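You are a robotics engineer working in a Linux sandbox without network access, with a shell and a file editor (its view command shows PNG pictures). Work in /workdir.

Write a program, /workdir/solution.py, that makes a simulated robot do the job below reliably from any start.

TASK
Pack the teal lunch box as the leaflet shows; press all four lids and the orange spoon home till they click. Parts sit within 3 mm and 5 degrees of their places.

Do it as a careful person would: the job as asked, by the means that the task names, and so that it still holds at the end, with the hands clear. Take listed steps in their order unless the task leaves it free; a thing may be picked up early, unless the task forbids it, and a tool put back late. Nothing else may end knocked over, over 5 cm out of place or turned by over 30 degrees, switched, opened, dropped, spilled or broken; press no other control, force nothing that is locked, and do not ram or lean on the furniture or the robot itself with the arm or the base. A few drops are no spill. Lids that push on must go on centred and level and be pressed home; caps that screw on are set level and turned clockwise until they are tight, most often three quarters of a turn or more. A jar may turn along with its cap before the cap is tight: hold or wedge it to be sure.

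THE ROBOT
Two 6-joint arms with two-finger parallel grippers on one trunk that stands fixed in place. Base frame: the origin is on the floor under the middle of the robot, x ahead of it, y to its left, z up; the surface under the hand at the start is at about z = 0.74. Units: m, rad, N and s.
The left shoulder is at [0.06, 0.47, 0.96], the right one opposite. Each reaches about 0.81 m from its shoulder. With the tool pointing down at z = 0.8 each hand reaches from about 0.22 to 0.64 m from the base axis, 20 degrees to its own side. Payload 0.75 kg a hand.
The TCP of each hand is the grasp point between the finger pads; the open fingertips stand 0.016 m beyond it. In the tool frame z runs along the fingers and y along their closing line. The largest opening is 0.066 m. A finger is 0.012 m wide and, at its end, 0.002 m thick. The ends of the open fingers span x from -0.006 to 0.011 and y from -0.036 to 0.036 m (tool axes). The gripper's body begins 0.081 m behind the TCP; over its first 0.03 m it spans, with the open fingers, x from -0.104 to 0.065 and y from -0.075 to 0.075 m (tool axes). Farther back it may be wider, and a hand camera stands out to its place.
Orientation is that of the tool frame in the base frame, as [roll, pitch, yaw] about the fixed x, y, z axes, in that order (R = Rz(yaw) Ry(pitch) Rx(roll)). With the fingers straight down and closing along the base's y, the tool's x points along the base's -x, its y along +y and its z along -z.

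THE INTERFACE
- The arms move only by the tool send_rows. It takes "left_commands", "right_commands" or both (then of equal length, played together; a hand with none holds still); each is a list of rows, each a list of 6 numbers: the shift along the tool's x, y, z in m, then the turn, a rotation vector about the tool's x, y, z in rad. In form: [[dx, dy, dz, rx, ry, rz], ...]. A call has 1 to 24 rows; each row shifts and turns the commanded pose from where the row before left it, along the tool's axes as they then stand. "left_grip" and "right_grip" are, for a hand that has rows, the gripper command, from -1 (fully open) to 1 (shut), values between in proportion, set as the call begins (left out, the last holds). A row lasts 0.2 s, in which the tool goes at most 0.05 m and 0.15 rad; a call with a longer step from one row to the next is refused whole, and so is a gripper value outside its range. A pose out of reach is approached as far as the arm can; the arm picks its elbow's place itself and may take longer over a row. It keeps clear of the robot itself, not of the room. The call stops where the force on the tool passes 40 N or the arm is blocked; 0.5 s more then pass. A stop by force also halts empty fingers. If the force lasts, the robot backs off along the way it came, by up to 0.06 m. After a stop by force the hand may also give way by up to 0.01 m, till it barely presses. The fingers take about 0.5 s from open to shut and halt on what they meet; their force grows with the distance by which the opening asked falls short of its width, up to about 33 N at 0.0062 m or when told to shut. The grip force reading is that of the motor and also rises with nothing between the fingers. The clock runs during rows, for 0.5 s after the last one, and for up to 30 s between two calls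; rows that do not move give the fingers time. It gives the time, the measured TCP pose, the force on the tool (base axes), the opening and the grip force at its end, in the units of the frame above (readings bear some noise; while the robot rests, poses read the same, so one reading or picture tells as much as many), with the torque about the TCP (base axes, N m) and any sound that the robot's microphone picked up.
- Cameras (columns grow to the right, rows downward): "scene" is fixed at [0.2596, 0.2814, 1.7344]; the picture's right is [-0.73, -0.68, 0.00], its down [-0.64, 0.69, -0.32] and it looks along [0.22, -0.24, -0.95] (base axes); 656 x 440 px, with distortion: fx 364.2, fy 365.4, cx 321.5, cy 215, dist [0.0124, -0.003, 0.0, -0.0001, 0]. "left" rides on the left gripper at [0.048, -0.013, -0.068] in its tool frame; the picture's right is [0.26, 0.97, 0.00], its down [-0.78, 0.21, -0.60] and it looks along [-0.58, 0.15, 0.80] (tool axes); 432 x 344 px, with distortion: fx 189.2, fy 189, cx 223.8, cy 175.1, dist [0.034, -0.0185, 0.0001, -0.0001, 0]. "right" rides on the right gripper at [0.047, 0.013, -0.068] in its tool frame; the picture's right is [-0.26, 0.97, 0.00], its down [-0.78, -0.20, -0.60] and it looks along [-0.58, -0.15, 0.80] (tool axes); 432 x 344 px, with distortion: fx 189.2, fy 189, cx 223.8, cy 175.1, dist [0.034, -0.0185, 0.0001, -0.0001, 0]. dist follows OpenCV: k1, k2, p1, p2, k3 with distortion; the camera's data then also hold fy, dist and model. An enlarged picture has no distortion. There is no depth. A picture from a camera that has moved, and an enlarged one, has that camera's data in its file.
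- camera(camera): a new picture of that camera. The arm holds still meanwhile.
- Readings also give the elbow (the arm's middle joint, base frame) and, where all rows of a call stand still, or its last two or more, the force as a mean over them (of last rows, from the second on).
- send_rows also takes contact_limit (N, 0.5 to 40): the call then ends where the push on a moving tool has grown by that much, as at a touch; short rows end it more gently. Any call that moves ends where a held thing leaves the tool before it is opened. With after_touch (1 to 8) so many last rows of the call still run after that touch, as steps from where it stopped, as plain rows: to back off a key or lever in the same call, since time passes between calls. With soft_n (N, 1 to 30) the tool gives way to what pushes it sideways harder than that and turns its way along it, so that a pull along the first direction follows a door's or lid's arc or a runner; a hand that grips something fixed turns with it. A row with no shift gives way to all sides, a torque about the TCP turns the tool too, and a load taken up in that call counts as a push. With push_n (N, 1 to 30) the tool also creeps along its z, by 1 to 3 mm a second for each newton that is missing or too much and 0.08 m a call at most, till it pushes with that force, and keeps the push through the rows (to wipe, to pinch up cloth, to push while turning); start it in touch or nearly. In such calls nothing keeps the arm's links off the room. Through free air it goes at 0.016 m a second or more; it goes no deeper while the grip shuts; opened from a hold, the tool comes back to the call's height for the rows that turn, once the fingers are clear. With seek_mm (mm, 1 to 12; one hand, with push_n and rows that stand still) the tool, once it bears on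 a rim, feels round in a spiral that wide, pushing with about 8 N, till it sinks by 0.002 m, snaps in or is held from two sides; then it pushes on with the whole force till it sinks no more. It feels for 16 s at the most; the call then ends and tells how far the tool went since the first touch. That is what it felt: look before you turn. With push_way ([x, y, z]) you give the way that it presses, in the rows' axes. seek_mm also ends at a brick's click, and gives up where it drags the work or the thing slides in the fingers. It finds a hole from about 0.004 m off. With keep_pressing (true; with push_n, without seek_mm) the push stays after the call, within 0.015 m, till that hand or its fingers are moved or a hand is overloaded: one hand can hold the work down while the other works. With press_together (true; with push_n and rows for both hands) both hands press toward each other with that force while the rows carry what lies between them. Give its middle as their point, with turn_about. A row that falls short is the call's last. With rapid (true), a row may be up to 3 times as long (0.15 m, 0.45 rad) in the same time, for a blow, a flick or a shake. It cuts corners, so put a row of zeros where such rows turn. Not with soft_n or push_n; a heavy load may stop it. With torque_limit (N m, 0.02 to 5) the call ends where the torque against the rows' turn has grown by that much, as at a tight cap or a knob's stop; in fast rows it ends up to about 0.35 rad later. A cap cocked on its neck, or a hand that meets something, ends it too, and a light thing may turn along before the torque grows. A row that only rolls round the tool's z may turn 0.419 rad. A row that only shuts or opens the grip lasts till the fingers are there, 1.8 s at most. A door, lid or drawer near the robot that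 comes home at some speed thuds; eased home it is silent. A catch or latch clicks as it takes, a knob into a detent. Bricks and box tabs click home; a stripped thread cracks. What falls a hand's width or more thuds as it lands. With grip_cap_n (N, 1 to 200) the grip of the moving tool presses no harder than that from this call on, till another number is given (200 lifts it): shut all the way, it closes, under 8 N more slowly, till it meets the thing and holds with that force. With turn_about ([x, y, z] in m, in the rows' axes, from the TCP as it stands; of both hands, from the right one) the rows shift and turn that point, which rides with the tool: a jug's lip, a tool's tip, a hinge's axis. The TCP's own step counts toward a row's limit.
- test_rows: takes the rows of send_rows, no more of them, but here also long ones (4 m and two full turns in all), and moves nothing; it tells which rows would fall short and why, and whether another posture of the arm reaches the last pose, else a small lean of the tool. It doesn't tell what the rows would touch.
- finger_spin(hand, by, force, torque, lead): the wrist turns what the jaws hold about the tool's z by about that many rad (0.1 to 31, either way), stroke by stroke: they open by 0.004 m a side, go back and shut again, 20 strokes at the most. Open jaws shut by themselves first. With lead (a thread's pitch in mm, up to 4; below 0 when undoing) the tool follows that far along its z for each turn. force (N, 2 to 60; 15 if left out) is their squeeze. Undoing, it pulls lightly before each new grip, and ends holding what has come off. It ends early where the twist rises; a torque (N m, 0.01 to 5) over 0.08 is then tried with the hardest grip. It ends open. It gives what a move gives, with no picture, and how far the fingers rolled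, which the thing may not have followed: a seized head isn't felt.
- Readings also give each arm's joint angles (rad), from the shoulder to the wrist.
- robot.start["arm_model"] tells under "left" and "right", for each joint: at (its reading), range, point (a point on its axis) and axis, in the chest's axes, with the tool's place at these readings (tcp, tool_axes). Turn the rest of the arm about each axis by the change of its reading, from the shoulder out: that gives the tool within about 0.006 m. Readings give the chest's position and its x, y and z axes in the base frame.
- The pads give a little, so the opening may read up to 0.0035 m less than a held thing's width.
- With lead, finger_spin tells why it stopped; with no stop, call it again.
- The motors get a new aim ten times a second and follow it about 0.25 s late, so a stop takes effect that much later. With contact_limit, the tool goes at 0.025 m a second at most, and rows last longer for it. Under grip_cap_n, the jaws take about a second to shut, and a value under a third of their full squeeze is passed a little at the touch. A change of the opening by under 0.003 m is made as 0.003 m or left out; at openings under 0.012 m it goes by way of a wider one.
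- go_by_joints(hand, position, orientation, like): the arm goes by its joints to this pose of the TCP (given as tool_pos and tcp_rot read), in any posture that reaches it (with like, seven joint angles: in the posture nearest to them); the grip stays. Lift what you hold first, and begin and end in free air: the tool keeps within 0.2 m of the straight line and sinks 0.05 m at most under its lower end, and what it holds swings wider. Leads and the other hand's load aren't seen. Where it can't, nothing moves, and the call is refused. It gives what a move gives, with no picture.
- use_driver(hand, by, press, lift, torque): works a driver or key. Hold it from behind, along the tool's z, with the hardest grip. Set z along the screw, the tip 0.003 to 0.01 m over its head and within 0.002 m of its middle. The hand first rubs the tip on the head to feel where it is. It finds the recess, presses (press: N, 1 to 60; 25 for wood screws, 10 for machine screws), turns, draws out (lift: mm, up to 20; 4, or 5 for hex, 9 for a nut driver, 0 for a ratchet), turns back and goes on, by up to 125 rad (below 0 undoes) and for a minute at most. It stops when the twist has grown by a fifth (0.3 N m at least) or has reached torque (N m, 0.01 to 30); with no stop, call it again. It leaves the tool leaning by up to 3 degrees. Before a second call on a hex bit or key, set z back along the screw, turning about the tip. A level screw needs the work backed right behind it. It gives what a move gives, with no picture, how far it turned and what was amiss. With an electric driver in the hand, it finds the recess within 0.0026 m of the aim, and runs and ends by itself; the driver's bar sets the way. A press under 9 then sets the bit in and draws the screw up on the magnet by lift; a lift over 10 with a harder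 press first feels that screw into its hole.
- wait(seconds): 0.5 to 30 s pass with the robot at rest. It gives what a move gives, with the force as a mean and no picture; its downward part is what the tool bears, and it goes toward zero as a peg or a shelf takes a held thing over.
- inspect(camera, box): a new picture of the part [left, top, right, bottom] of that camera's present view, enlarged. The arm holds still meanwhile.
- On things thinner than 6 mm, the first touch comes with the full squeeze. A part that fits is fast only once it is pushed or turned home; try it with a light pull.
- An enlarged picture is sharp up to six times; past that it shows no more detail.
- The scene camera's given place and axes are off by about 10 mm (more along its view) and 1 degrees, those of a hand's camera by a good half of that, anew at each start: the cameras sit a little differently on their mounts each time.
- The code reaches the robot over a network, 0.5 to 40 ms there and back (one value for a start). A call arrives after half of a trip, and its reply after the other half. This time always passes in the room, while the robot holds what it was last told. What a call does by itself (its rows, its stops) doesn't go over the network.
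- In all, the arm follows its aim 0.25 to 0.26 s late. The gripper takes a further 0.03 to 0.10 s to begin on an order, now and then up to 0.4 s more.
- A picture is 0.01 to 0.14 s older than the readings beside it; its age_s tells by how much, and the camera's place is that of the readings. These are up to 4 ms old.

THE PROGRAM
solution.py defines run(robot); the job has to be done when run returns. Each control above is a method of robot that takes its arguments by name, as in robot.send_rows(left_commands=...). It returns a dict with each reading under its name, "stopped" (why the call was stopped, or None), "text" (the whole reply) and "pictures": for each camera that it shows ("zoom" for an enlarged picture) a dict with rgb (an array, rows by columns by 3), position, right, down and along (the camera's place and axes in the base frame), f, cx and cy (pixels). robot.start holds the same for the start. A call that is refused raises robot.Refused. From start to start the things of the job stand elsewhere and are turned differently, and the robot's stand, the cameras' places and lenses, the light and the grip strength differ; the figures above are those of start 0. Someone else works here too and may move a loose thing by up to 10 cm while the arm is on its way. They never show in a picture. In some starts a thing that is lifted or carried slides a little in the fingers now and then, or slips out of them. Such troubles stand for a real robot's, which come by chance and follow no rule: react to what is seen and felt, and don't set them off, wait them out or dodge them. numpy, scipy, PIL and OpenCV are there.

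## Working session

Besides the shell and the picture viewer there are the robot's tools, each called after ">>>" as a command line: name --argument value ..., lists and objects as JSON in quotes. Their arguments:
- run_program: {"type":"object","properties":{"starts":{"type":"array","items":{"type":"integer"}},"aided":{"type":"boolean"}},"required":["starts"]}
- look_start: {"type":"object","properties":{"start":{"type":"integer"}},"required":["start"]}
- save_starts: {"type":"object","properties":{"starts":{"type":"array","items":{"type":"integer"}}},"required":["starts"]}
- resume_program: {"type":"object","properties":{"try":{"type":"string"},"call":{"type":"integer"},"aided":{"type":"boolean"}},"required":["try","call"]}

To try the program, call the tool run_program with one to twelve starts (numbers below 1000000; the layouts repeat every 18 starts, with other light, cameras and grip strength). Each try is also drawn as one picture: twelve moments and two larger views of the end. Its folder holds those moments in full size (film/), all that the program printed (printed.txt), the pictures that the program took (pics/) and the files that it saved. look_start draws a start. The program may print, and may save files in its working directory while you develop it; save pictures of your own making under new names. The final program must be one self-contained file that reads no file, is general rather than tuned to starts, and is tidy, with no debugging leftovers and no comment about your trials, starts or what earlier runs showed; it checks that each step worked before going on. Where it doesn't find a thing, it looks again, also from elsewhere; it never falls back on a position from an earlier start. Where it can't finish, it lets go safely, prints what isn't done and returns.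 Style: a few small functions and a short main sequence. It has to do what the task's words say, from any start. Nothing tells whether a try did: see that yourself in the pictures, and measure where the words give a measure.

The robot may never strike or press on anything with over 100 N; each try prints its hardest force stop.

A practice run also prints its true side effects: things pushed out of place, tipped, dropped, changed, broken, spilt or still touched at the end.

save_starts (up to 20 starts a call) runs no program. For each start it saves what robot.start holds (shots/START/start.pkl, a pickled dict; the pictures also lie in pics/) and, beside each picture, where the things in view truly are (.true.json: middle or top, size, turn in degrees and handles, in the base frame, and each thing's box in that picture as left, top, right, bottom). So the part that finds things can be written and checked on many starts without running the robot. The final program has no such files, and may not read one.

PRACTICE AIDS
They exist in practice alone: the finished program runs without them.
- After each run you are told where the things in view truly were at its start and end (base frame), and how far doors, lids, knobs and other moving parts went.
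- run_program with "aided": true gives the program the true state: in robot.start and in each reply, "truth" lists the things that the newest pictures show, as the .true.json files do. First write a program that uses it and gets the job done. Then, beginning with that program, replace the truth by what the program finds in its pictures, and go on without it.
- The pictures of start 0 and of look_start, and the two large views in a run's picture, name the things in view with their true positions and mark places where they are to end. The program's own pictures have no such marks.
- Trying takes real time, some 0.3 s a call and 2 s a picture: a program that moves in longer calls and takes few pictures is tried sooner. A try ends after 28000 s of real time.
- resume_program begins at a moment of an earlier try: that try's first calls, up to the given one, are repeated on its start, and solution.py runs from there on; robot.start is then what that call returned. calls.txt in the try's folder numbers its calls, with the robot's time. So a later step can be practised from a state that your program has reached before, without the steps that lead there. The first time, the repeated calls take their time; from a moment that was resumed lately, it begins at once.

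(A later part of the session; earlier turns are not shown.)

```bash
cd /workdir; cat src/40_arm.py src/50_bench.py
```

```text
# ---------------------------------------------------------------- arms and hands

FAST, GENTLE, SLOW = 0.2, 0.06, 0.025  # m/s
TIP = np.array([3.8, 0, 16]) * MM  # the point between the fingertips
WIDE_OPEN = 65.9 * MM
ARM_JOINTS = np.array([1, 1, 1, 0, 0, 0])
WRIST_BAND = 0.009  # the wrist moves in jerks of about this size


class Arm:
    """Kinematics of one arm, and moves that allow for the sag and the friction of its joints. Poses are as read."""

    STIFFNESS = np.array([43, 230, 180, 12, 60, 10])

    def __init__(self, robot, side):
        self.robot, self.side, self.sign = robot, side, 1 if side == "right" else -1
        model = robot.start["arm_model"][side]
        shoulder, elbow, wrist = np.array(model["point"])[[1, 3, 5]]
        self.shoulder = shoulder + robot.start["chest position"]
        self.upper, self.fore, self.length = norm(elbow - shoulder), norm(wrist - elbow), norm(model["tcp"] - wrist)
        self.bend = np.arctan2(norm((elbow - shoulder)[:2]), (elbow - shoulder)[2]) - model["at"][1]
        self.limits = np.delete(model["range"], 2, axis=0).T
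        self.lead = np.array([[-5, -23, -5, -5, -13, -5], [5, 4, 19, 5, -2, 5]]) * 1e-3  # of a falling and a rising joint's aim
        self.clicks = 0
        self.note(robot.start)
        self.command = self.read

    def note(self, reply):
        """Takes the joint angles from both kinds of reading."""
        joints = np.delete(reply[self.side + "_joint angles"], 2)
        tool = pose(reply[self.side + "_tool_pos"], Rotation.from_euler("xyz", reply[self.side + "_tcp_rot"]).as_matrix())
        weights = np.repeat([3, 0.6], 3)
        slopes = self.jacobian(joints) * weights[:, None]
        self.q = joints + np.linalg.solve(slopes.T @ slopes + np.eye(6), slopes.T @ (weights * offset(self.forward(joints), tool)))
        self.read, self.width = self.forward(self.q), reply[self.side + "_grip_width"]

    def forward(self, q):
        base = about_z(self.sign * q[0])
        upper, fore = base @ about_y(q[1] + self.bend), base @ about_y(q[1] + q[2])
        tool = fore @ about_z(self.sign * q[3]) @ about_y(q[4]) @ about_z(self.sign * q[5])
        return pose(self.shoulder + self.upper * upper[:, 2] + self.fore * fore[:, 2] + self.length * tool[:, 2], tool)

    def jacobian(self, q, spot=(0, 0, 0)):
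        """How a spot on the tool shifts and turns with each joint."""
        here, *near = (self.forward(q + step) @ pose(spot) for step in 1e-5 * np.eye(7, 6, -1))
        return np.array([offset(here, there) for there in near]).T / 1e-5

    def solve(self, tool):
        """Joint angles for a tool pose, with the arm stretched toward it if it is too far."""
        to_wrist = tool[:3, 3] - self.length * tool[:3, 2] - self.shoulder
        heading, distance = np.arctan2(to_wrist[1], to_wrist[0]), norm(to_wrist)
        slope = np.arctan2(norm(to_wrist[:2]), to_wrist[2])
        upper, fore = (np.arccos(min((a * a + distance ** 2 - b * b) / (2 * a * distance), 1))
                       for a, b in ((self.upper, self.fore), (self.fore, self.upper)))
        m = (about_z(heading) @ about_y(slope + fore)).T @ tool[:3, :3]
        return np.array([self.sign * heading, slope - upper - self.bend, upper + fore + self.bend,
                         self.sign * np.arctan2(m[1, 2], m[0, 2]), np.arccos(min(m[2, 2], 1)),
                         self.sign * np.arctan2(m[2, 1], -m[2, 0])])

    def slack(self, q):
        """How far the joints stay from their ends, from a stretched arm and from a straight wrist."""
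        return min((q - self.limits[0]).min(), (self.limits[1] - q).min(), (q[2] - self.bend - 0.12) / 2, q[4] - 0.15)

    def nearest(self, tool):
        """Joint angles for a tool pose that is drawn toward the shoulder as far as it is out of reach."""
        inward = (self.shoulder - tool[:3, 3]) * (1, 1, 0)
        for share in np.arange(0, 0.3, 0.002):
            q = self.solve(pose(share * inward) @ tool)
            if q[1] < self.limits[1, 1] - 0.015 and q[2] > self.bend + 0.14:
                break
        return q

    def way(self, start, goal, speed):
        """Joint angles, row by row, for a straight way on which the tool turns about the vertical as its wrist allows."""
        shift, change = goal[:3, 3] - start[:3, 3], goal[:3, :3] @ start[:3, :3].T
        short = yaw_of(change)
        tilt, ways = Rotation.from_matrix(about_z(-short) @ change).as_rotvec(), []
        for spin in (short, short - np.copysign(2 * np.pi, short))[:1 + (abs(short) > 0.05)]:
            count = int(max(norm(shift), 0.3 * (abs(spin) + norm(tilt))) / (0.2 * speed)) + 1
            steps = np.r_[0.5, np.ones(count - 1), 0.5] if speed > SLOW else np.ones(count)
            ways.append([self.nearest(pose(start[:3, 3] + s * shift, about_z(s * spin) @ turn(s * tilt) @ start[:3, :3]))
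                         for s in np.cumsum(steps) / count])
        return min(ways, key=lambda way: np.abs(np.diff([self.solve(start)] + way, axis=0)).sum())

    def send(self, aims, **options):
        """Commands these joint angles, row by row."""
        rows = []
        for aim in aims:
            step = offset(self.command, self.forward(np.clip(aim, self.limits[0] + 0.004, self.limits[1] - 0.004)))
            parts = int(max(norm(step[:3]) / 0.049, norm(step[3:]) / 0.148)) + 1
            for _ in range(parts):
                rows.append((step.reshape(2, 3) @ self.command[:3, :3] / parts).ravel().tolist())
                self.command = moved(self.command, step / parts)
        for first in range(0, len(rows), 24):
            reply = self.robot.send_rows(**{self.side + "_commands": rows[first:first + 24]}, **options)
            self.note(reply)
            self.clicks += any(sound in str(reply.get("heard")) for sound in ("snap", "click"))
            if reply["stopped"]:
                self.command = self.read
                raise Trouble(f"the {self.side} arm was stopped: {reply['stopped']}")

    def aims(self, way):
        """Aims that lead each joint along a way by what it needs when it turns in that sense; and the last senses."""
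        aims, last, sense = [self.solve(self.command)], self.q, np.zeros(6)
        for q in way:
            step = (q - last) * (np.abs(q - last) > 0.001)
            last, sense = last + step, np.where(step != 0, np.sign(step), sense)
            aims.append(np.where(sense != 0, q + np.where(sense > 0, self.lead[1], self.lead[0]), aims[-1]))
        return aims[1:], sense

    def steady(self, way, spot, wrist, band):
        """The way of a spot on the tool, with a wrist that keeps its angles while they are within band of the right ones."""
        slopes, steadied = self.jacobian(way[-1], spot)[:3, :3], []
        for q in way:
            wrist = np.clip(wrist, q[3:] - band, q[3:] + band)
            arm, place = q[:3], apply(self.forward(q), spot)
            for _ in range(3):
                arm = arm + np.linalg.solve(slopes, place - apply(self.forward(np.r_[arm, wrist]), spot))
                arm[2] = max(arm[2], self.bend + 0.1)
            steadied.append(np.r_[arm, wrist])
        return np.array(steadied)

    def swoop(self, top, goal, spot, wrist):
        """Comes down from top to goal with the wrist at these angles, and learns the other joints' leads from how it ends."""
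        descent = [self.nearest(top)] + self.way(top, goal, SLOW)
        for _ in range(3):
            wrong = np.abs(wrist - self.q[3:]) > WRIST_BAND
            if wrong.any() or norm((apply(self.read, spot) - apply(top, spot))[:2]) > 4 * MM:
                way = self.way(self.read, top, GENTLE)
                way.append(self.steady(descent[:1], spot, np.where(wrong, wrist, self.q[3:]), np.inf)[0])
                self.follow(np.vstack([self.steady(way[:-1], spot, self.q[3:], 0.06), way[-1]]), learn=np.r_[0, 0, 0, wrong])
        ascent, descent = (self.steady(way, spot, self.q[3:], np.inf) for way in (self.way(self.read, top, GENTLE), descent))
        way = np.vstack([ascent, descent[[0, 0, 0]], descent])
        if abs(descent[-1, 0] - self.q[0]) < 0.0006:
            way[:, 0] = self.q[0]
        else:
            way[len(ascent):, 0] = descent[-1, 0]
            way[len(ascent):len(ascent) + 3, 0] -= (0.014, 0.014, 0.007)
        self.follow(way, learn=ARM_JOINTS)

    def follow(self, way, learn=0):
        """Goes along a way. The joints to learn adapt their leads to how they end."""
        aims, sense = self.aims(way)
        self.send(aims + aims[-1:])
        self.lead += 0.7 * learn * np.clip(way[-1] - self.q, -0.012, 0.012) * np.array([sense < 0, sense > 0])

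    def relax(self):
        """Takes all strain off the tool where it stands."""
        self.send([self.q + self.lead.mean(0)] * 2)

    def press(self, force, spot):
        """Presses down with a spot on the tool, harder and harder, till something clicks or gives way."""
        lag = -self.jacobian(self.q, spot)[2] / self.STIFFNESS
        start, clicks, height = self.q + self.lead.mean(0), self.clicks, apply(self.read, spot)[2]
        try:
            for newtons in np.arange(4, force + 1, 4):
                self.send([start + (newtons - 2) * lag, start + newtons * lag])
                if self.clicks > clicks or apply(self.read, spot)[2] < height - 18 * MM:
                    break
        except Trouble:
            pass  # the robot's own limit on force has ended the push
        self.relax()


class Eye:
    """A camera on a tool, whose pose in the map is in some doubt, from 0 to 1."""

    def mount(self, robot, side, tool):
        self.robot, self.side, self.lens, self.load = robot, side, robot.start["pictures"][side], None
        axes = Rotation.from_matrix(np.transpose([self.lens[key] for key in ("right", "down", "along")])).as_matrix()
        place = pose(self.lens["position"], axes)
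        self.tool = tool or Frame(place)
        self.camera = Frame(inv(self.tool.pose) @ place, self.tool)

    def picture(self, points=None):
        """A picture of the whole view, or of the part of it that shows these points."""
        whole = Picture(self.lens, self.camera)
        size, middle = whole.size, whole.size / 2
        if points is not None:
            pixels = np.clip(whole.project(points)[0], 0, size)
            size = size * np.clip(((np.ptp(pixels, axis=0) + 10 + 24 * self.doubt) / size).max(), 0.25, 1)
            middle = np.clip((pixels.min(0) + pixels.max(0)) / 2, size / 2, whole.size - size / 2)
        box = np.round(np.r_[middle - size / 2, middle + size / 2]).astype(int).tolist()
        return Picture(self.robot.inspect(camera=self.side, box=box)["pictures"]["zoom"], self.camera)


class Overhead(Eye):
    """The fixed camera above the table."""

    def __init__(self, robot):
        self.mount(robot, "scene", None)
        self.doubt, self.fingers = 1, []

    def spread(self):
        return spread(4, 4, 12, 0.25, 0.25, 0.8) * (0.2 + self.doubt)

    def trust(self, doubt):
        self.doubt = doubt


class Hand(Arm, Eye):
    """An arm with its gripper and camera. Poses are those of the map: the bias is what the readings lack."""

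    OPENINGS = (0, 4, 15.8, 33.1, 50, 65.9), (1, 0.9, 0.5, 0, -0.5, -1)

    def __init__(self, robot, side):
        self.memories, self.tool = [(np.eye(4), np.zeros(6), 1.0)], Frame(np.eye(4))  # readings with their bias and its doubt
        self.fingers, self.palm = [Body("finger", finger_shape(way)) for way in (1, -1)], Body("palm", palm_shape())
        self.parts = self.fingers + [self.palm]
        self.edges = [np.vstack([piece.edges(spacing) for piece in part.pieces])
                      for part, spacing in zip(self.parts, (4 * MM, 4 * MM, 12 * MM))]
        for part in self.parts:
            part.parent = self.tool
        self.forearm, self.mount_known = Body("forearm", forearm_shape()), False
        super().__init__(robot, side)
        self.mount(robot, side, self.tool)

    def note(self, reply):
        super().note(reply)
        self.bias, self.doubt = self.recall(self.read)
        self.tool.local = moved(self.read, self.bias)
        for finger, way in zip(self.fingers, (1, -1)):
            finger.local = pose((0, way * self.width / 2, 0))
        axes = about_z(self.sign * self.q[0]) @ about_y(self.q[1] + self.q[2] + np.pi)
        self.forearm.local = pose(apply(self.tool.pose, (0, 0, -self.length)), axes)

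    def recall(self, tool):
        """The bias that was seen nearest to a tool pose, and the doubt in it."""
        readings, biases, doubts = map(np.array, zip(*self.memories))
        doubts += 4 * norm((readings - tool)[:, :3, 3], axis=1) + 0.5 * norm((readings - tool)[:, :3, :3], axis=(1, 2))
        return biases[doubts.argmin()], min(doubts.min(), 1)

    def spread(self):
        """How far off the tool's pose may be."""
        return spread(8, 8, 8, 1.8, 1.8, 1.8) * (0.12 + self.doubt)

    def trust(self, doubt):
        """Takes the tool's fitted pose as true, with some doubt left. What was seen before counts for less."""
        self.bias, self.doubt = offset(self.read, self.tool.local), doubt
        self.memories = [(read, bias, max(old, 0.4, doubt) + 0.002) for read, bias, old in self.memories] + [(self.read, self.bias, doubt)]

    def reading(self, tool):
        return moved(tool, -self.recall(moved(tool, -self.bias))[0])

    def hull(self, width=None):
        """Points all over the gripper and its load, in the tool's axes."""
        half = (0, (self.width if width is None else width) / 2, 0)
        parts = [self.edges[0] + half, self.edges[1] - half, self.edges[2]]
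        if self.load and width is None:
            parts += [apply(self.load.local, piece.edges(4 * MM)) for piece in self.load.pieces if piece.planes is not None]
        return np.vstack(parts)

    def strain(self, tools):
        """What it costs to take each of these tool poses: little, unless the arm is stretched or the wrist wound up."""
        out = (tools[..., :3, 3] - self.length * tools[..., :3, 2] - self.bias[:3] - self.shoulder)[..., :2]
        distance = norm(out, axis=-1)
        roll = (out * tools[..., :2, 0]).sum(-1) / distance / norm(tools[..., :2, 0], axis=-1)
        return (np.maximum(distance - 0.535, 0) / 0.025) ** 2 + 0.3 * (1 + roll) + 40 * ((distance > 0.59) | (roll > 0.85))

    def route(self, goals, speed):
        stops = [self.read] + [self.reading(goal) for goal in goals]
        return [self.way(start, goal, speed) for start, goal in zip(stops, stops[1:])]

    def go(self, *goals, speed=GENTLE):
        self.follow(sum(self.route(goals, speed), []))

    def approach(self, top, goal, onward, spot, play):
        """Comes down on goal the same slow way again and again, till a spot on the tool ends within play of its place.

        The wrist is already set for the onward pose, so that it need not move on the way there.
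        """
        for _ in range(4):
            self.swoop(self.reading(top), self.reading(goal), spot, self.nearest(self.reading(onward))[3:])
            if self.miss(goal, spot) < play:
                break

    def miss(self, goal, spot):
        """How far a spot on the tool lies from where it would with the tool at goal. Height counts for less."""
        return norm((apply(self.tool.pose, spot) - apply(goal, spot)) * (1, 1, 0.3))

    def lower(self, spot, *goals):
        """Brings a spot on the tool down through the goals in short stages. Tells whether nothing held it up."""
        stages = [stage for way in self.route(goals, SLOW) for stage in np.array_split(way, (len(way) + 1) // 2)]
        still = np.abs(stages[-1][-1] - self.q)[3:].max() < 3.5 * WRIST_BAND
        way = self.steady(np.vstack(stages), spot, self.q[3:], np.inf if still else 1.5 * WRIST_BAND)
        way[:, 0] = np.where(np.maximum.accumulate(np.abs(way[:, 0] - self.q[0])) < 0.002, self.q[0], way[:, 0])
        aims, trim = self.aims(way)[0], np.zeros(6)
        for stage in stages:
            self.send([aims.pop(0) + trim for _ in stage])
            miss = apply(self.forward(stage[-1]), spot) - apply(self.read, spot)
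            if miss[2] < -5 * MM:
                return False
            trim[:3] += 0.6 * np.linalg.solve(self.jacobian(self.q, spot)[:3, :3], miss)
        return True

    def creep(self, goal, spot, play):
        """Corrects in small steps where a spot on the tool has come to."""
        for _ in range(3):
            if norm(apply(self.tool.pose, spot) - apply(goal, spot)) > play:
                self.shift(goal, spot, learn=ARM_JOINTS)

    def shift(self, goal, spot, learn=0):
        """Takes a spot on the tool a short way, with a still wrist."""
        self.follow(self.steady(self.route([goal], SLOW)[0], spot, self.q[3:], np.inf), learn)

    def holds(self, width):
        return max(width - 5 * MM, 0.9 * MM) < self.width < width + 4 * MM

    def grip(self, width, squeeze=200):
        order = float(np.interp(width / MM, *self.OPENINGS))
        self.send([self.solve(self.command)] * (3 if squeeze > 8 else 9), grip_cap_n=squeeze, **{self.side + "_grip": order})

    def view(self, spot, distance, elevation, aside=0):
        """The tool pose from which the camera sees spot clear of the fingers, drawn toward the shoulder if need be."""
        x, y, _ = spot - self.shoulder
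        eye = spot - distance * about_z(np.arctan2(y, x) + aside * DEG) @ about_y(elevation * DEG)[:, 0]
        for _ in range(30):
            x, y, z = spot - eye
            rotation = about_z(np.arctan2(y, x)) @ about_y(np.pi / 2 + np.arctan2(-z, np.hypot(x, y)) + 17 * DEG)
            tool = pose(eye - rotation @ self.camera.local[:3, 3], rotation)
            if self.slack(self.solve(self.reading(tool))) > 0.15:
                break
            eye = eye + 0.04 * (self.shoulder + (0.2, 0, 0.15) - eye)
        return tool

    def find_mount(self):
        """Finds from the empty fingers how the camera sits on the gripper."""
        picture = self.picture()
        guess, lines = Guess({self.camera: spread(5, 5, 5, 0.4, 0.4, 0.4)}), trace(picture, self.fingers, self.parts, spacing=2)
        shifts, _ = best_shifts([(picture, lines, 1)], grid([15 * MM] * 3, 1.2 * MM), 3)
        self.camera.local = pose(-shifts[0] @ self.tool.pose[:3, :3]) @ self.camera.local
        self.mount_known = min(match.share for match in fit([picture], self.fingers, self.parts, guess).values()) > 0.55
        if not self.mount_known:
            guess.undo()


# ---------------------------------------------------------------- the map

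PACKED, STANDING = spread(1, 1, 0, 0, 0, 0.5), spread(2.5, 2.5, 0, 0, 0, 1)
ASTRAY, ROUGH = spread(4, 4, 0, 0, 0, 3), spread(8, 8, 0, 0, 0, 5)
FIXED = np.zeros(6)
HELD, RELEASED = spread(1.5, 0.7, 1.5, 1, 2, 1), spread(2, 2, 2, 2, 2, 3)


class Relief:
    """How high the bodies, each widened by margin, stand around a spot."""

    CELL, SIZE = 0.5 * MM, 1500

    def __init__(self, bodies, middle, margin):
        self.corner, self.heights = middle[:2] - self.CELL * self.SIZE / 2, np.full((self.SIZE, self.SIZE), TABLE, np.float32)
        slices = []
        for points in (apply(body.pose, piece.points) for body in bodies for piece in body.pieces if piece.planes is not None):
            slices += [points[points[:, 2] > level - 0.6 * MM] for level in np.unique(points[:, 2].round(3))]
        for points in sorted(slices, key=lambda points: points[:, 2].min()):
            hull = cv2.convexHull(self.cells(points))
            cv2.fillConvexPoly(self.heights, hull, float(points[:, 2].min()))
            cv2.polylines(self.heights, [hull], True, float(points[:, 2].min()), max(1, round(2 * margin / self.CELL)))

    def cells(self, points):
        return np.round((points[..., :2] - self.corner) / self.CELL).astype(np.int32)

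    def at(self, points):
        cells = self.cells(points).clip(0, self.SIZE - 1)
        return self.heights[cells[..., 1], cells[..., 0]]

    def depth(self, poses, points):
        """For each pose, how far it would have to rise for all its points to be free."""
        world = apply_each(poses, points)
        return (self.at(world) - world[..., 2]).max(-1)


class Bench:
    """The two hands, and the map of the things that they have found."""

    def __init__(self, robot):
        self.hands = self.left, self.right = Hand(robot, "left"), Hand(robot, "right")
        self.overhead = Overhead(robot)
        self.kit, self.trays = [], []
        self.box, self.lid = self.add("teal lunch box", box_shape(), ends=2), self.add("lunch box lid", box_lid_shape(), ends=2)
        self.box.local = flat(0.45, 0.03, TABLE)  # where the search for it begins

    def add(self, *details, **more):
        self.kit.append(Body(*details, **more))
        return self.kit[-1]

    def other(self, hand):
        return self.left if hand is self.right else self.right

    def things(self):
        return [thing for thing in self.kit if all(frame.found for frame in thing.chain())]

    def family(self, thing):
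        """A thing and all that it carries."""
        return [other for other in self.kit if thing in other.chain()]

    def standing(self, but=None):
        """The things that no hand holds, without one of them and what it carries."""
        return [thing for thing in self.things() if not {but, self.left.tool, self.right.tool} & set(thing.chain())]

    def scene(self):
        return self.things() + [part for hand in self.hands for part in hand.parts + [hand.forearm]]

    def align(self, eye, pictures, marks):
        """Shifts a tool's pose to where its picture of the marks, and the others' pictures of its load, roughly fit."""
        own = pictures[eye]
        sights = [(own, trace(own, marks, self.scene()), -1)]
        sights += [(other, trace(other, [eye.load], self.scene()), 1) for other in pictures.values() if eye.load and other is not own]
        depths = [own.project(apply(line.body.pose, line.points))[1] for _, lines, _ in sights for line in lines]
        if depths:
            depth, (shift, tilt) = np.median(np.concatenate(depths)), 2.4 * eye.spread()[[0, 3]]
            across, step = np.hypot(shift, tilt * depth), 3 * depth / own.f
            shifts = grid((across, across, shift), (step, step, 0.02 * depth)) @ eye.camera.pose[:3, :3].T
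            eye.tool.local = pose(best_shifts(sights, shifts, 3, across / 2.4)[0][0]) @ eye.tool.local

    def nudged(self, thing, picture, place):
        """A place for a standing thing, shifted by up to a finger's width to where the thing roughly fits a picture."""
        before, thing.local = thing.local, place
        lines = trace(picture, self.family(thing), self.scene())
        if lines:
            step = max(1.5 * picture.project(thing.pose[:3, 3])[1] / picture.f, 0.8 * MM)
            shift = best_shifts([(picture, lines, 1)], grid((12 * MM, 12 * MM, 0), step), 2.5, 7 * MM)[0][0]
            place = place @ inv(thing.pose) @ pose(shift) @ thing.pose
        thing.local = before
        return place

    def adjust(self, pictures, focus=None, loose=(), fixed=()):
        """Fits the map and the cameras to pictures, given by eye. The loose things come with the doubt in their poses."""
        things, eyes = self.things(), sorted((eye for eye in pictures if eye not in fixed), key=lambda eye: eye.load is not None)
        marks = [thing for thing in self.standing() if not focus or focus.chain()[-1] in thing.chain()]
        loose = {**{eye.load: HELD for eye in eyes if eye.load}, **({focus: ASTRAY} if focus else {}), **dict(loose)}
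        guess = Guess({**{thing: PACKED if thing.parent else STANDING for thing in things}, **loose,
                       **{thing: FIXED for thing in things if thing in fixed}, **{eye.tool: eye.spread() for eye in eyes}})
        bodies, results = things + [finger for eye in eyes if eye.load for finger in eye.fingers], []
        for twist in (0, 1.3, -1.3):
            guess.undo()
            for eye in eyes:
                eye.tool.local = moved(eye.tool.local, twist * eye.spread() * np.r_[0, 0, 0, eye.tool.pose[:3, 2]])
                self.align(eye, pictures, marks)
                if focus and focus not in fixed and eye is eyes[0] and twist >= 0:
                    focus.local = self.nudged(focus, pictures[eye], focus.local)
            matches = fit(pictures.values(), bodies, self.scene(), guess, ((24, 3), (10, 2), (5, 1), (2, 0)))
            whole = total(matches, {*marks, *loose})
            results.append((total(matches, things).merit - 1.5 * surprise(guess.offsets()), whole, matches, guess.present()))
            if whole.share > 0.8:
                break
        _, whole, matches, poses = max(results, key=lambda result: result[0])
        if whole.all_hits < 12 or whole.share < 0.38:
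            guess.undo()
            return {thing: Match() for thing in things}
        guess.restore(poses)
        for thing, before in zip(things, guess.poses):
            match = total(matches, self.family(thing))
            if match.share < (0.25 if thing in loose else 0.6 + 3 / (match.count + 1)):
                thing.local = before
        for eye in eyes:
            eye.trust(np.clip(2.4 - 3.3 * whole.share, 0, 0.6))
        return matches

    def vacant(self, thing, spots):
        """Those of the spots where nothing else stands, nor a twin close by, at the height of what is there."""
        others = self.standing(but=thing)
        spots = np.c_[spots[:, :2], Relief(others, spots.mean(0), 5 * MM).at(spots)]
        for twin in [other for other in others if other.name == thing.name]:
            spots = spots[norm(spots - twin.pose[:3, 3], axis=1) > 25 * MM]
        return spots[spots[:, 2] < TABLE + 6 * MM]

    def candidates(self, thing, picture, middle, reach):
        """The few poses, upright and within reach of middle, in which a thing's outline lies best on a picture."""
        step = max(2.5 * MM, 2.2 * picture.project(middle)[1] / picture.f)
        spots = self.vacant(thing, middle[:2] + grid((reach, reach), step))
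        spots, family = spots[picture.contains(picture.project(spots)[0])], self.family(thing)
        trials, chosen, before = [], [], thing.local
        for yaw in np.arange(0, thing.period / thing.ends, 1.5 * step / thing.radius) if len(spots) else ():
            thing.local = flat(*middle, yaw)
            lines = trace(picture, [body for body in family if body is thing or body.radius > 0.1], family, spacing=3, crop=False)
            shifts, scores = best_shifts([(picture, lines, 1)], spots - middle, 2.5)
            trials += [(score, flat(*(middle + shift), yaw)) for shift, score in zip(shifts[:60], scores)]
        thing.local = before
        for score, place in sorted(trials, key=lambda trial: -trial[0])[:400]:
            if score > 0.2 and len(chosen) < 4 and all(norm((place - other)[:3, 3]) > 12 * MM for other in chosen):
                chosen.append(place)
        return [place @ at(yaw=180 * end) for place in chosen for end in range(thing.ends)]

    def choose(self, thing, pictures, places, doubt=ROUGH, least=0.55, lead=0):
        """Puts a thing into the map at that one of the places where it fits pictures best; the first has a lead.

        Gives the number of that place, from 1, or 0 if the thing has less than the least share of hits there.
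        """
        results, family, before = [], self.family(thing), (thing.local, thing.found)
        thing.found = True
        for number, thing.local in enumerate(places, 1):
            guess = Guess({thing: doubt, **{eye.tool: eye.spread() for eye in pictures}})
            match = total(fit(pictures.values(), family, self.scene(), guess), family)
            results.append((match.merit + lead * (number == 1), match.share, number, guess.present()))
            guess.undo()
        _, share, number, poses = max(results, key=lambda result: result[0], default=(0, 0, 0, ()))
        if share < least:
            thing.local, thing.found = before
            return 0
        guess.restore(poses)
        return number

    def has_slid(self, hand, pictures):
        """Tells whether a load has slid or swung between the fingers, and if so follows it in the map."""
        thing, before, axes, trials = hand.load, hand.load.local, hand.tool.pose[:3, :3], []
        shifts = grid((21 * MM, 0, 21 * MM), 1.5 * MM) @ axes.T
        for swing in range(-24, 25, 6):
            thing.local = pose(TIP) @ at(tilt=swing) @ pose(-TIP) @ before
            sights = [(picture, trace(picture, [thing], self.scene()), 1) for picture in pictures.values()]
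            best, scores = best_shifts(sights, shifts, 2.5, 20 * MM)
            trials.append((scores[0] - abs(swing) / 400, pose(best[0] @ axes) @ thing.local))
        thing.local, trials = before, sorted(trials, key=lambda trial: -trial[0])
        return self.choose(thing, pictures, [before] + [place for _, place in trials[:3]], HELD, 0.4, lead=12) > 1
```

```bash
cd /workdir; cat src/60_plan.py src/80_jobs.py src/90_main.py
```

```text
# ---------------------------------------------------------------- choosing grips, and a stand for the box

UNFIT = 40  # a plan that costs this much can't be carried out


class Grips:
    """Ways to hold a thing: tool poses in its frame, by spot and lean and then by roll. Each spot is x, y, z, yaw and a cost.

    A flat thing ends square to the pads, whatever the roll with which it was taken; a round one keeps that roll.
    """

    def __init__(self, width, spots, leans=(0, 12, 24, 35), rolls=((0, 0),), is_round=False):
        tools, costs = [], []
        for (x, y, z, yaw, cost), lean, (roll, extra) in product(spots, leans, rolls):
            rotation = about_z(yaw * DEG) @ about_x(roll * DEG) @ about_y(np.pi - lean * DEG)
            tools.append(pose(np.array([x, y, z + 4.8 * np.sin(lean * DEG)]) * MM - rotation @ TIP, rotation))
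            costs.append(cost + extra + (lean / 28) ** 2)
        self.tools, self.costs = np.reshape(tools, (-1, len(rolls), 4, 4)), np.reshape(costs, (-1, len(rolls)))
        self.held, self.is_round = self.tools if is_round else self.tools[:, :1], is_round
        self.width, self.wide, self.loose = width * MM, min(max(width + 11, 20) * MM, WIDE_OPEN), max(width + 3, 13) * MM


def around(tools, thing, place):
    """Those tool poses on a thing at this place, for each of its symmetries."""
    return place @ thing.symmetries @ tools[..., None, :, :]


@dataclass(eq=False)
class Job:
    """One part to pack. Its seat is a pose on its host; the gates are poses on the way in, from the seat."""
    thing: Body
    hand: Hand
    host: Body
    seat: np.ndarray
    grips: Grips
    gates: tuple
    play: float = 1.2 * MM  # how closely the first gate has to be met
    slack: float = 4.5 * MM  # how far beside its seat it may seem to be
    drop: float = 1 * MM  # from how high above its seat it may be let go
    squeeze: float = 200
    stroke: float = 0  # how far it has to be pressed till it clicks
    push: float = 0  # how hard it is pressed while it is still held
    soft: bool = False  # whether nothing guides it to its seat
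    covers: bool = False  # whether it hides its seat from the cameras
    origin: tuple = None  # what it was taken from, and its pose on that
    clicked: bool = False

    @property
    def place(self):
        return self.host.pose @ self.seat

    def misfit(self):
        """How far the thing is from its seat: sideways, upward and in its tilt."""
        thing, relative = self.thing, inv(self.place) @ self.thing.pose
        x, y, z = apply(relative, thing.middle) - thing.middle
        twist = abs(wrap(yaw_of(relative), thing.period)) * thing.radius * (thing.period > np.pi / 2)
        return np.hypot(np.hypot(x, y), 0.7 * twist), z, np.arccos(min(relative[2, 2], 1))

    def stance(self):
        """Where the fingers go to take the thing. A round one that lies close to its seat is wedged toward that."""
        relative = inv(self.place) @ self.thing.pose
        if self.grips.is_round and self.misfit()[0] < 9 * MM:
            return self.place @ flat(relative[0, 3], 0, 0, np.pi * (relative[0, 0] < 0))
        return self.thing.pose

    def seated(self):
        aside, height, tilt = self.misfit()
        return aside < self.slack and height < self.stroke + 3.5 * MM and tilt < 6 * DEG

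    def done(self):
        return self.clicked if self.stroke else self.thing.parent is self.host and self.seated()


def crowding(bodies, tools, hull, drop):
    """What it costs that the gripper comes close to bodies, and how far above these tool poses it has to stay."""
    middle = tools[..., :3, 3].reshape(-1, 3).mean(0)
    rise, near = (Relief(bodies, middle, margin).depth(tools, hull).clip(0) for margin in (0.7 * MM, 3.5 * MM))
    return 2 * (rise / drop) ** 2 + UNFIT * (rise > drop) + np.minimum((near - rise) / (8 * MM), 2), rise


def pick_costs(bench, job):
    tools, packed = around(job.grips.tools, job.thing, job.stance()), bench.box in job.thing.chain()
    hull = job.hand.hull(job.grips.loose if packed else job.grips.wide)
    cost, rise = crowding(bench.standing(but=job.thing), tools, hull, job.drop if packed else 1.5 * MM)
    return cost + job.hand.strain(tools) + job.grips.costs[..., None], rise


def place_costs(bench, job, tools, leeway=0):
    return crowding(bench.standing(but=job.thing), tools, job.hand.hull(job.grips.loose - leeway), job.drop + leeway)


def choose_grip(bench, job):
    """The grip that serves best both to take a thing and to put it in, and how it then holds the thing."""
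    grips, (taking, rises) = job.grips, pick_costs(bench, job)
    tools = around(grips.held, job.thing, job.place)
    totals = taking + (place_costs(bench, job, tools)[0] + job.hand.strain(tools)).min(2, keepdims=True)
    best = grip, roll, symmetry = np.unravel_index(totals.argmin(), totals.shape)
    if totals[best] >= UNFIT:
        raise Trouble("no grip reaches both the thing and its place")
    job.thing.local = job.thing.local @ job.thing.symmetries[symmetry]
    taken = inv(job.thing.pose) @ job.stance() @ grips.tools[grip, roll]
    return raised(taken, rises[best]), raised(grips.held[grip, roll * grips.is_round], rises[best])


def choose_seat(bench, job):
    """Which way round a held thing goes in best, and how far above its seat the fingers have to let go."""
    tools = around(inv(job.thing.local), job.thing, job.place)
    cost, rise = place_costs(bench, job, tools, 3 * MM)
    cost = cost + np.minimum(job.hand.strain(tools), 3 * job.hand.strain(pose((-8 * MM, 0, 0)) @ tools))
    best = cost.argmin()
    if cost[best] >= UNFIT:
        raise BadHold("its place can't be reached as it is held")
    return job.thing.symmetries[best], rise[best]


def rehearse(bench, jobs):
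    """Packs the box in thought. Gives for each job its tool poses in the box's frame, and their costs apart from the reach."""
    before, options = [(job.thing.local, job.thing.parent) for job in jobs], []
    for job in jobs:
        tools = around(job.grips.held, job.thing, job.place)
        costs = pick_costs(bench, job)[0].min(2 if job.grips.is_round else (1, 2), keepdims=True) + place_costs(bench, job, tools)[0]
        options.append((inv(bench.box.pose) @ tools[costs < UNFIT], costs[costs < UNFIT]))
        job.thing.local, job.thing.parent = job.seat, job.host
    for job, (local, parent) in zip(jobs, before):
        job.thing.local, job.thing.parent = local, parent
    return options


def free_stands(bench):
    """The poses to which the box can be slid in a straight way, its present one first."""
    box, relief = bench.box, Relief(bench.standing(but=bench.box), bench.box.pose[:3, 3], 7 * MM)
    steps = grid((0.22, 0.09, 90 * DEG), (0.012, 0.008, 6 * DEG))
    steps, rim = steps[steps[:, 0] < 0.03], Piece(block((-113, 113), (-78, 78), (2, 3))).edges(20 * MM)
    for share in (1, 0.8, 0.6, 0.4, 0.2):
        stands = np.tile(box.pose, (len(steps), 1, 1))
        stands[:, :2, 3] += share * steps[:, :2]
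        stands[:, :3, :3] = Rotation.from_euler("z", share * steps[:, 2:]).as_matrix() @ box.pose[:3, :3]
        steps = steps[relief.depth(stands, rim * (0.93 + 0.07 * share, 0.93 + 0.07 * share, 1)) < 0]
    return np.array([moved(box.pose, np.array([x, y, 0, 0, 0, yaw])) for x, y, yaw in [(0, 0, 0), *steps]])


def choose_stand(bench, jobs):
    """A better stand for the box, with the hand and the grip to slide it there; None if it stands well enough."""
    box, stands = bench.box, free_stands(bench)
    totals, urgent = np.zeros(len(stands)), list(takewhile(lambda job: job.hand is jobs[0].hand, jobs))
    for job, (tools, costs) in zip(jobs, rehearse(bench, jobs)):
        best = np.min([np.full(len(stands), UNFIT)] + [cost + job.hand.strain(stands @ tool) for tool, cost in zip(tools, costs)], 0)
        totals += best + 2 * UNFIT * (best == UNFIT) if job is jobs[0] else np.minimum(best, 20) * (1 if job in urgent else 0.35)
    grips, slides = HANDLE_GRIPS if bench.lid.parent is box else WALL_GRIPS, []
    tools, others = grips.tools[:, 0], [thing for thing in bench.standing() if thing is not box]
    costs = grips.costs[:, 0] + crowding(others, box.pose @ tools, bench.left.hull(grips.wide), 2 * MM)[0]
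    for hand in bench.hands:
        ways = costs + hand.strain(box.pose @ tools) + hand.strain(stands[:, None] @ tools)
        effort = 2.5 + 0.5 * len(bench.family(box)) + ways.min(1) + np.abs([yaw_of(stand @ inv(box.pose)) for stand in stands])
        best = (totals + effort + 9 * UNFIT * (effort >= UNFIT)).argmin()
        if effort[best] < UNFIT:
            slides.append((totals[best] + effort[best], (hand, tools[ways[best].argmin()], grips, stands[best])))
    return min([(totals[0], None)] + slides, key=lambda entry: entry[0])[1]


WALL_GRIPS = Grips(3, [(x, y, 48, yaw, 0) for x in (-75, -35, 35, 75) for y in (-77.5, 77.5) for yaw in (0, 180)]
                   + [(x, y, 48, yaw, 0) for x in (-112.5, 112.5) for y in (-40, 48) for yaw in (90, 270)])
HANDLE_GRIPS = Grips(16, [(0, 0, 64, yaw, 0) for yaw in (0, 180)])


# ---------------------------------------------------------------- the leaflet

def list_jobs(bench):
    """The parts in the leaflet's order, with their places in the box. Its y leads to the side with the three rings."""
    box, lid, left, right = bench.box, bench.lid, bench.left, bench.right
    rolls = ((0, 0), (5, 1), (-5, 1), (10, 4), (-10, 4), (16, 9), (-16, 9))

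    def along(z, *spots):
        return [(x, 0, z, yaw, cost) for x, cost in spots for yaw in (0, 180)]

    def divider(name, shape, seat, spots, gates, **symmetry):
        grips = Grips(3, along(30, *spots), (0, 12, 24, 35, 43), rolls)
        return Job(bench.add(name, shape, **symmetry), right, box, seat, grips, gates, play=0.7 * MM, drop=15 * MM)

    jobs = [divider("long divider", divider_shape(221, (3, 9, 35, 41)), at(0, 12.5, 4.3), ((-20, 0), (-55, 0.8), (65, 1)),
                    (at(-2.5, 0, 62, tilt=2.5), at(-2.5, 0, 54, tilt=2.5), at(1.5, 0, 54, tilt=2.5), at(1.5, 0, 45, tilt=2), at(z=36)), ends=2)]
    jobs += [divider("short divider", divider_shape(86), at(x, -32.5, 4.3, 90), ((0, 0), (16, 0.5), (-16, 0.5), (30, 1.5), (-30, 1.5)),
                     (at(2, 0, 56), at(2, 0, 50), at(-1, 0, 50), at(z=40)), period=180) for x in (6, 38)]
    pots = {colour: bench.add(f"{colour} {filling} pot", pot_shape(colour), 15)
            for colour, filling in (("green", "guacamole"), ("red", "salsa"), ("yellow", "queso"))}
    jobs += [Job(pot, left, box, at(x, 45, 4.3), Grips(48.5, [(0, 0, 25, 0, 0)]), (at(z=12),), drop=4 * MM)
             for pot, x in zip(pots.values(), (-70, 0, 70))]
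    jobs += [Job(bench.add(f"{colour} pot lid", pot_lid_shape(colour), 15), left, pot, at(z=32), Grips(57, [(0, 0, 2.5, 0, 0)]),
                 (at(z=11),), play=0.8 * MM, stroke=4 * MM, push=8) for colour, pot in pots.items()]
    roll = Grips(36, [(x, 0, 17, 0, abs(x) / 3) for x in (0, -12, 12)], rolls=[(a, abs(a) / 30) for a in range(-28, 29, 4)], is_round=True)
    jobs += [Job(bench.add("foil burrito", burrito_shape(), 180), left, box, at(-53.2, y, 4.3), roll,
                 (at(z=56),), slack=2.3 * MM, drop=14 * MM, squeeze=6, soft=True) for y in (-54.3, -10.8)]
    jobs += [Job(bench.add("blue ice pack", ice_shape(), 180), left, box, at(22, -32.5, 4.3, 90), Grips(20, [(0, 0, 37, 0, 0)]),
                 (at(z=50),), slack=2.3 * MM, drop=10 * MM, soft=True),
             Job(bench.add("mandarin", mandarin_shape(), 15), left, box, at(75.2, -32.5, 4.3), Grips(50, [(0, 0, 14, 0, 0)]),
                 (at(z=56),), slack=2.3 * MM, drop=10 * MM, squeeze=6, soft=True)]
    return jobs + [Job(lid, right, box, at(z=52), Grips(16, along(12, (0, 0), (15, 1), (-15, 1)), rolls=rolls[:3]),
                       (at(z=9),), play=0.6 * MM, stroke=1 * MM, push=FIRM, covers=True),
                   Job(bench.add("orange spoon", spoon_shape()), right, lid, at(21.2, -50, 9),
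                       Grips(12, along(3, (-20, 0), (-10, 0.5), (-30, 0.5)), rolls=rolls[:3]), (at(z=13),), play=0.7 * MM, slack=2.2 * MM, stroke=9 * MM, push=FIRM)]


def survey(bench, jobs):
    """Finds the box, the board and the tray, and the parts on these."""
    for hand in bench.hands:
        hand.find_mount()
        watch(bench, hand)
        if not hand.mount_known:
            hand.find_mount()
    if not any(seek(bench, [bench.box], bench.box.pose[:3, 3], reach) for reach in (0.16, 0.3)):
        raise Trouble("the box is not to be found")
    for hand, name, width, colour in ((bench.left, "board", 228, "wood"), (bench.right, "tray", 268, "dark")):
        tray, parts = bench.add(name, tray_shape(width, colour), 180), [job.thing for job in jobs if job.hand is hand]
        if not any(seek(bench, [tray], bench.box.pose[:3, 3] - (0.04, 0.28 * hand.sign, 0), reach) for reach in (0.12, 0.2)):
            raise Trouble(f"the {name} is not to be found")
        tray.local = max((tray.local @ turned for turned in tray.symmetries), key=lambda place: place[0, 1])
        bench.trays.append(tray)
        surroundings = bench.add("surroundings", surroundings_shape(width, -hand.sign))
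        surroundings.parent, surroundings.found = tray, True
        holders = {"long divider": [tray.pose @ at(0, 85, 4, yaw) for yaw in (0, 180)],
                   "short divider": [tray.pose @ at(x, 142, 4) for x in (60, -60)]}
        if not any(seek(bench, parts, tray.pose[:3, 3], reach, holders) for reach in (0.18, 0.3)):
            raise Trouble("not found: " + ", ".join(part.name for part in parts if not part.found))
        for one, twin in combinations(parts, 2):
            if one.name == twin.name:
                one.local, twin.local = sorted((one.local, twin.local), key=lambda place: norm(place[:3, 3] - hand.shoulder))
        for part in parts:
            part.attach(tray)
    for hand in bench.hands:
        bench.adjust(snap([hand], bench.box))


# ---------------------------------------------------------------- the whole job

def give_up(bench, jobs):
    """Sets down what is still held: where it came from if that can be done, or else gently where the hand is."""
    for job in jobs:
        if job.hand.load is job.thing:
            try:
                recover(bench, job)
                if job.hand.load:
                    put_back(bench, job)
            except Trouble:
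                hand, hull = job.hand, job.hand.hull()
                clearance = -Relief(bench.standing(), hand.tool.pose[:3, 3], 0).depth(hand.tool.pose, hull)
                hand.lower(TIP, raised(hand.tool.pose, -clearance))
                let_go(bench, hand, job.grips)


def run(robot):
    bench = Bench(robot)
    jobs = list_jobs(bench)
    try:
        survey(bench, jobs)
        for number, job in enumerate(jobs):
            if job.covers:
                review(bench, jobs[:number], jobs[number:])
            pack(bench, job, jobs[number + 1:])
    except Trouble as trouble:
        print(f"Giving up: {trouble}.")
        give_up(bench, jobs)
    for hand in bench.hands:
        watch(bench, hand)
    undone = [job.thing.name for job in jobs if not job.done()]
    print("Not done: " + ", ".join(undone) if undone else "The lunch box is packed and closed.")
```

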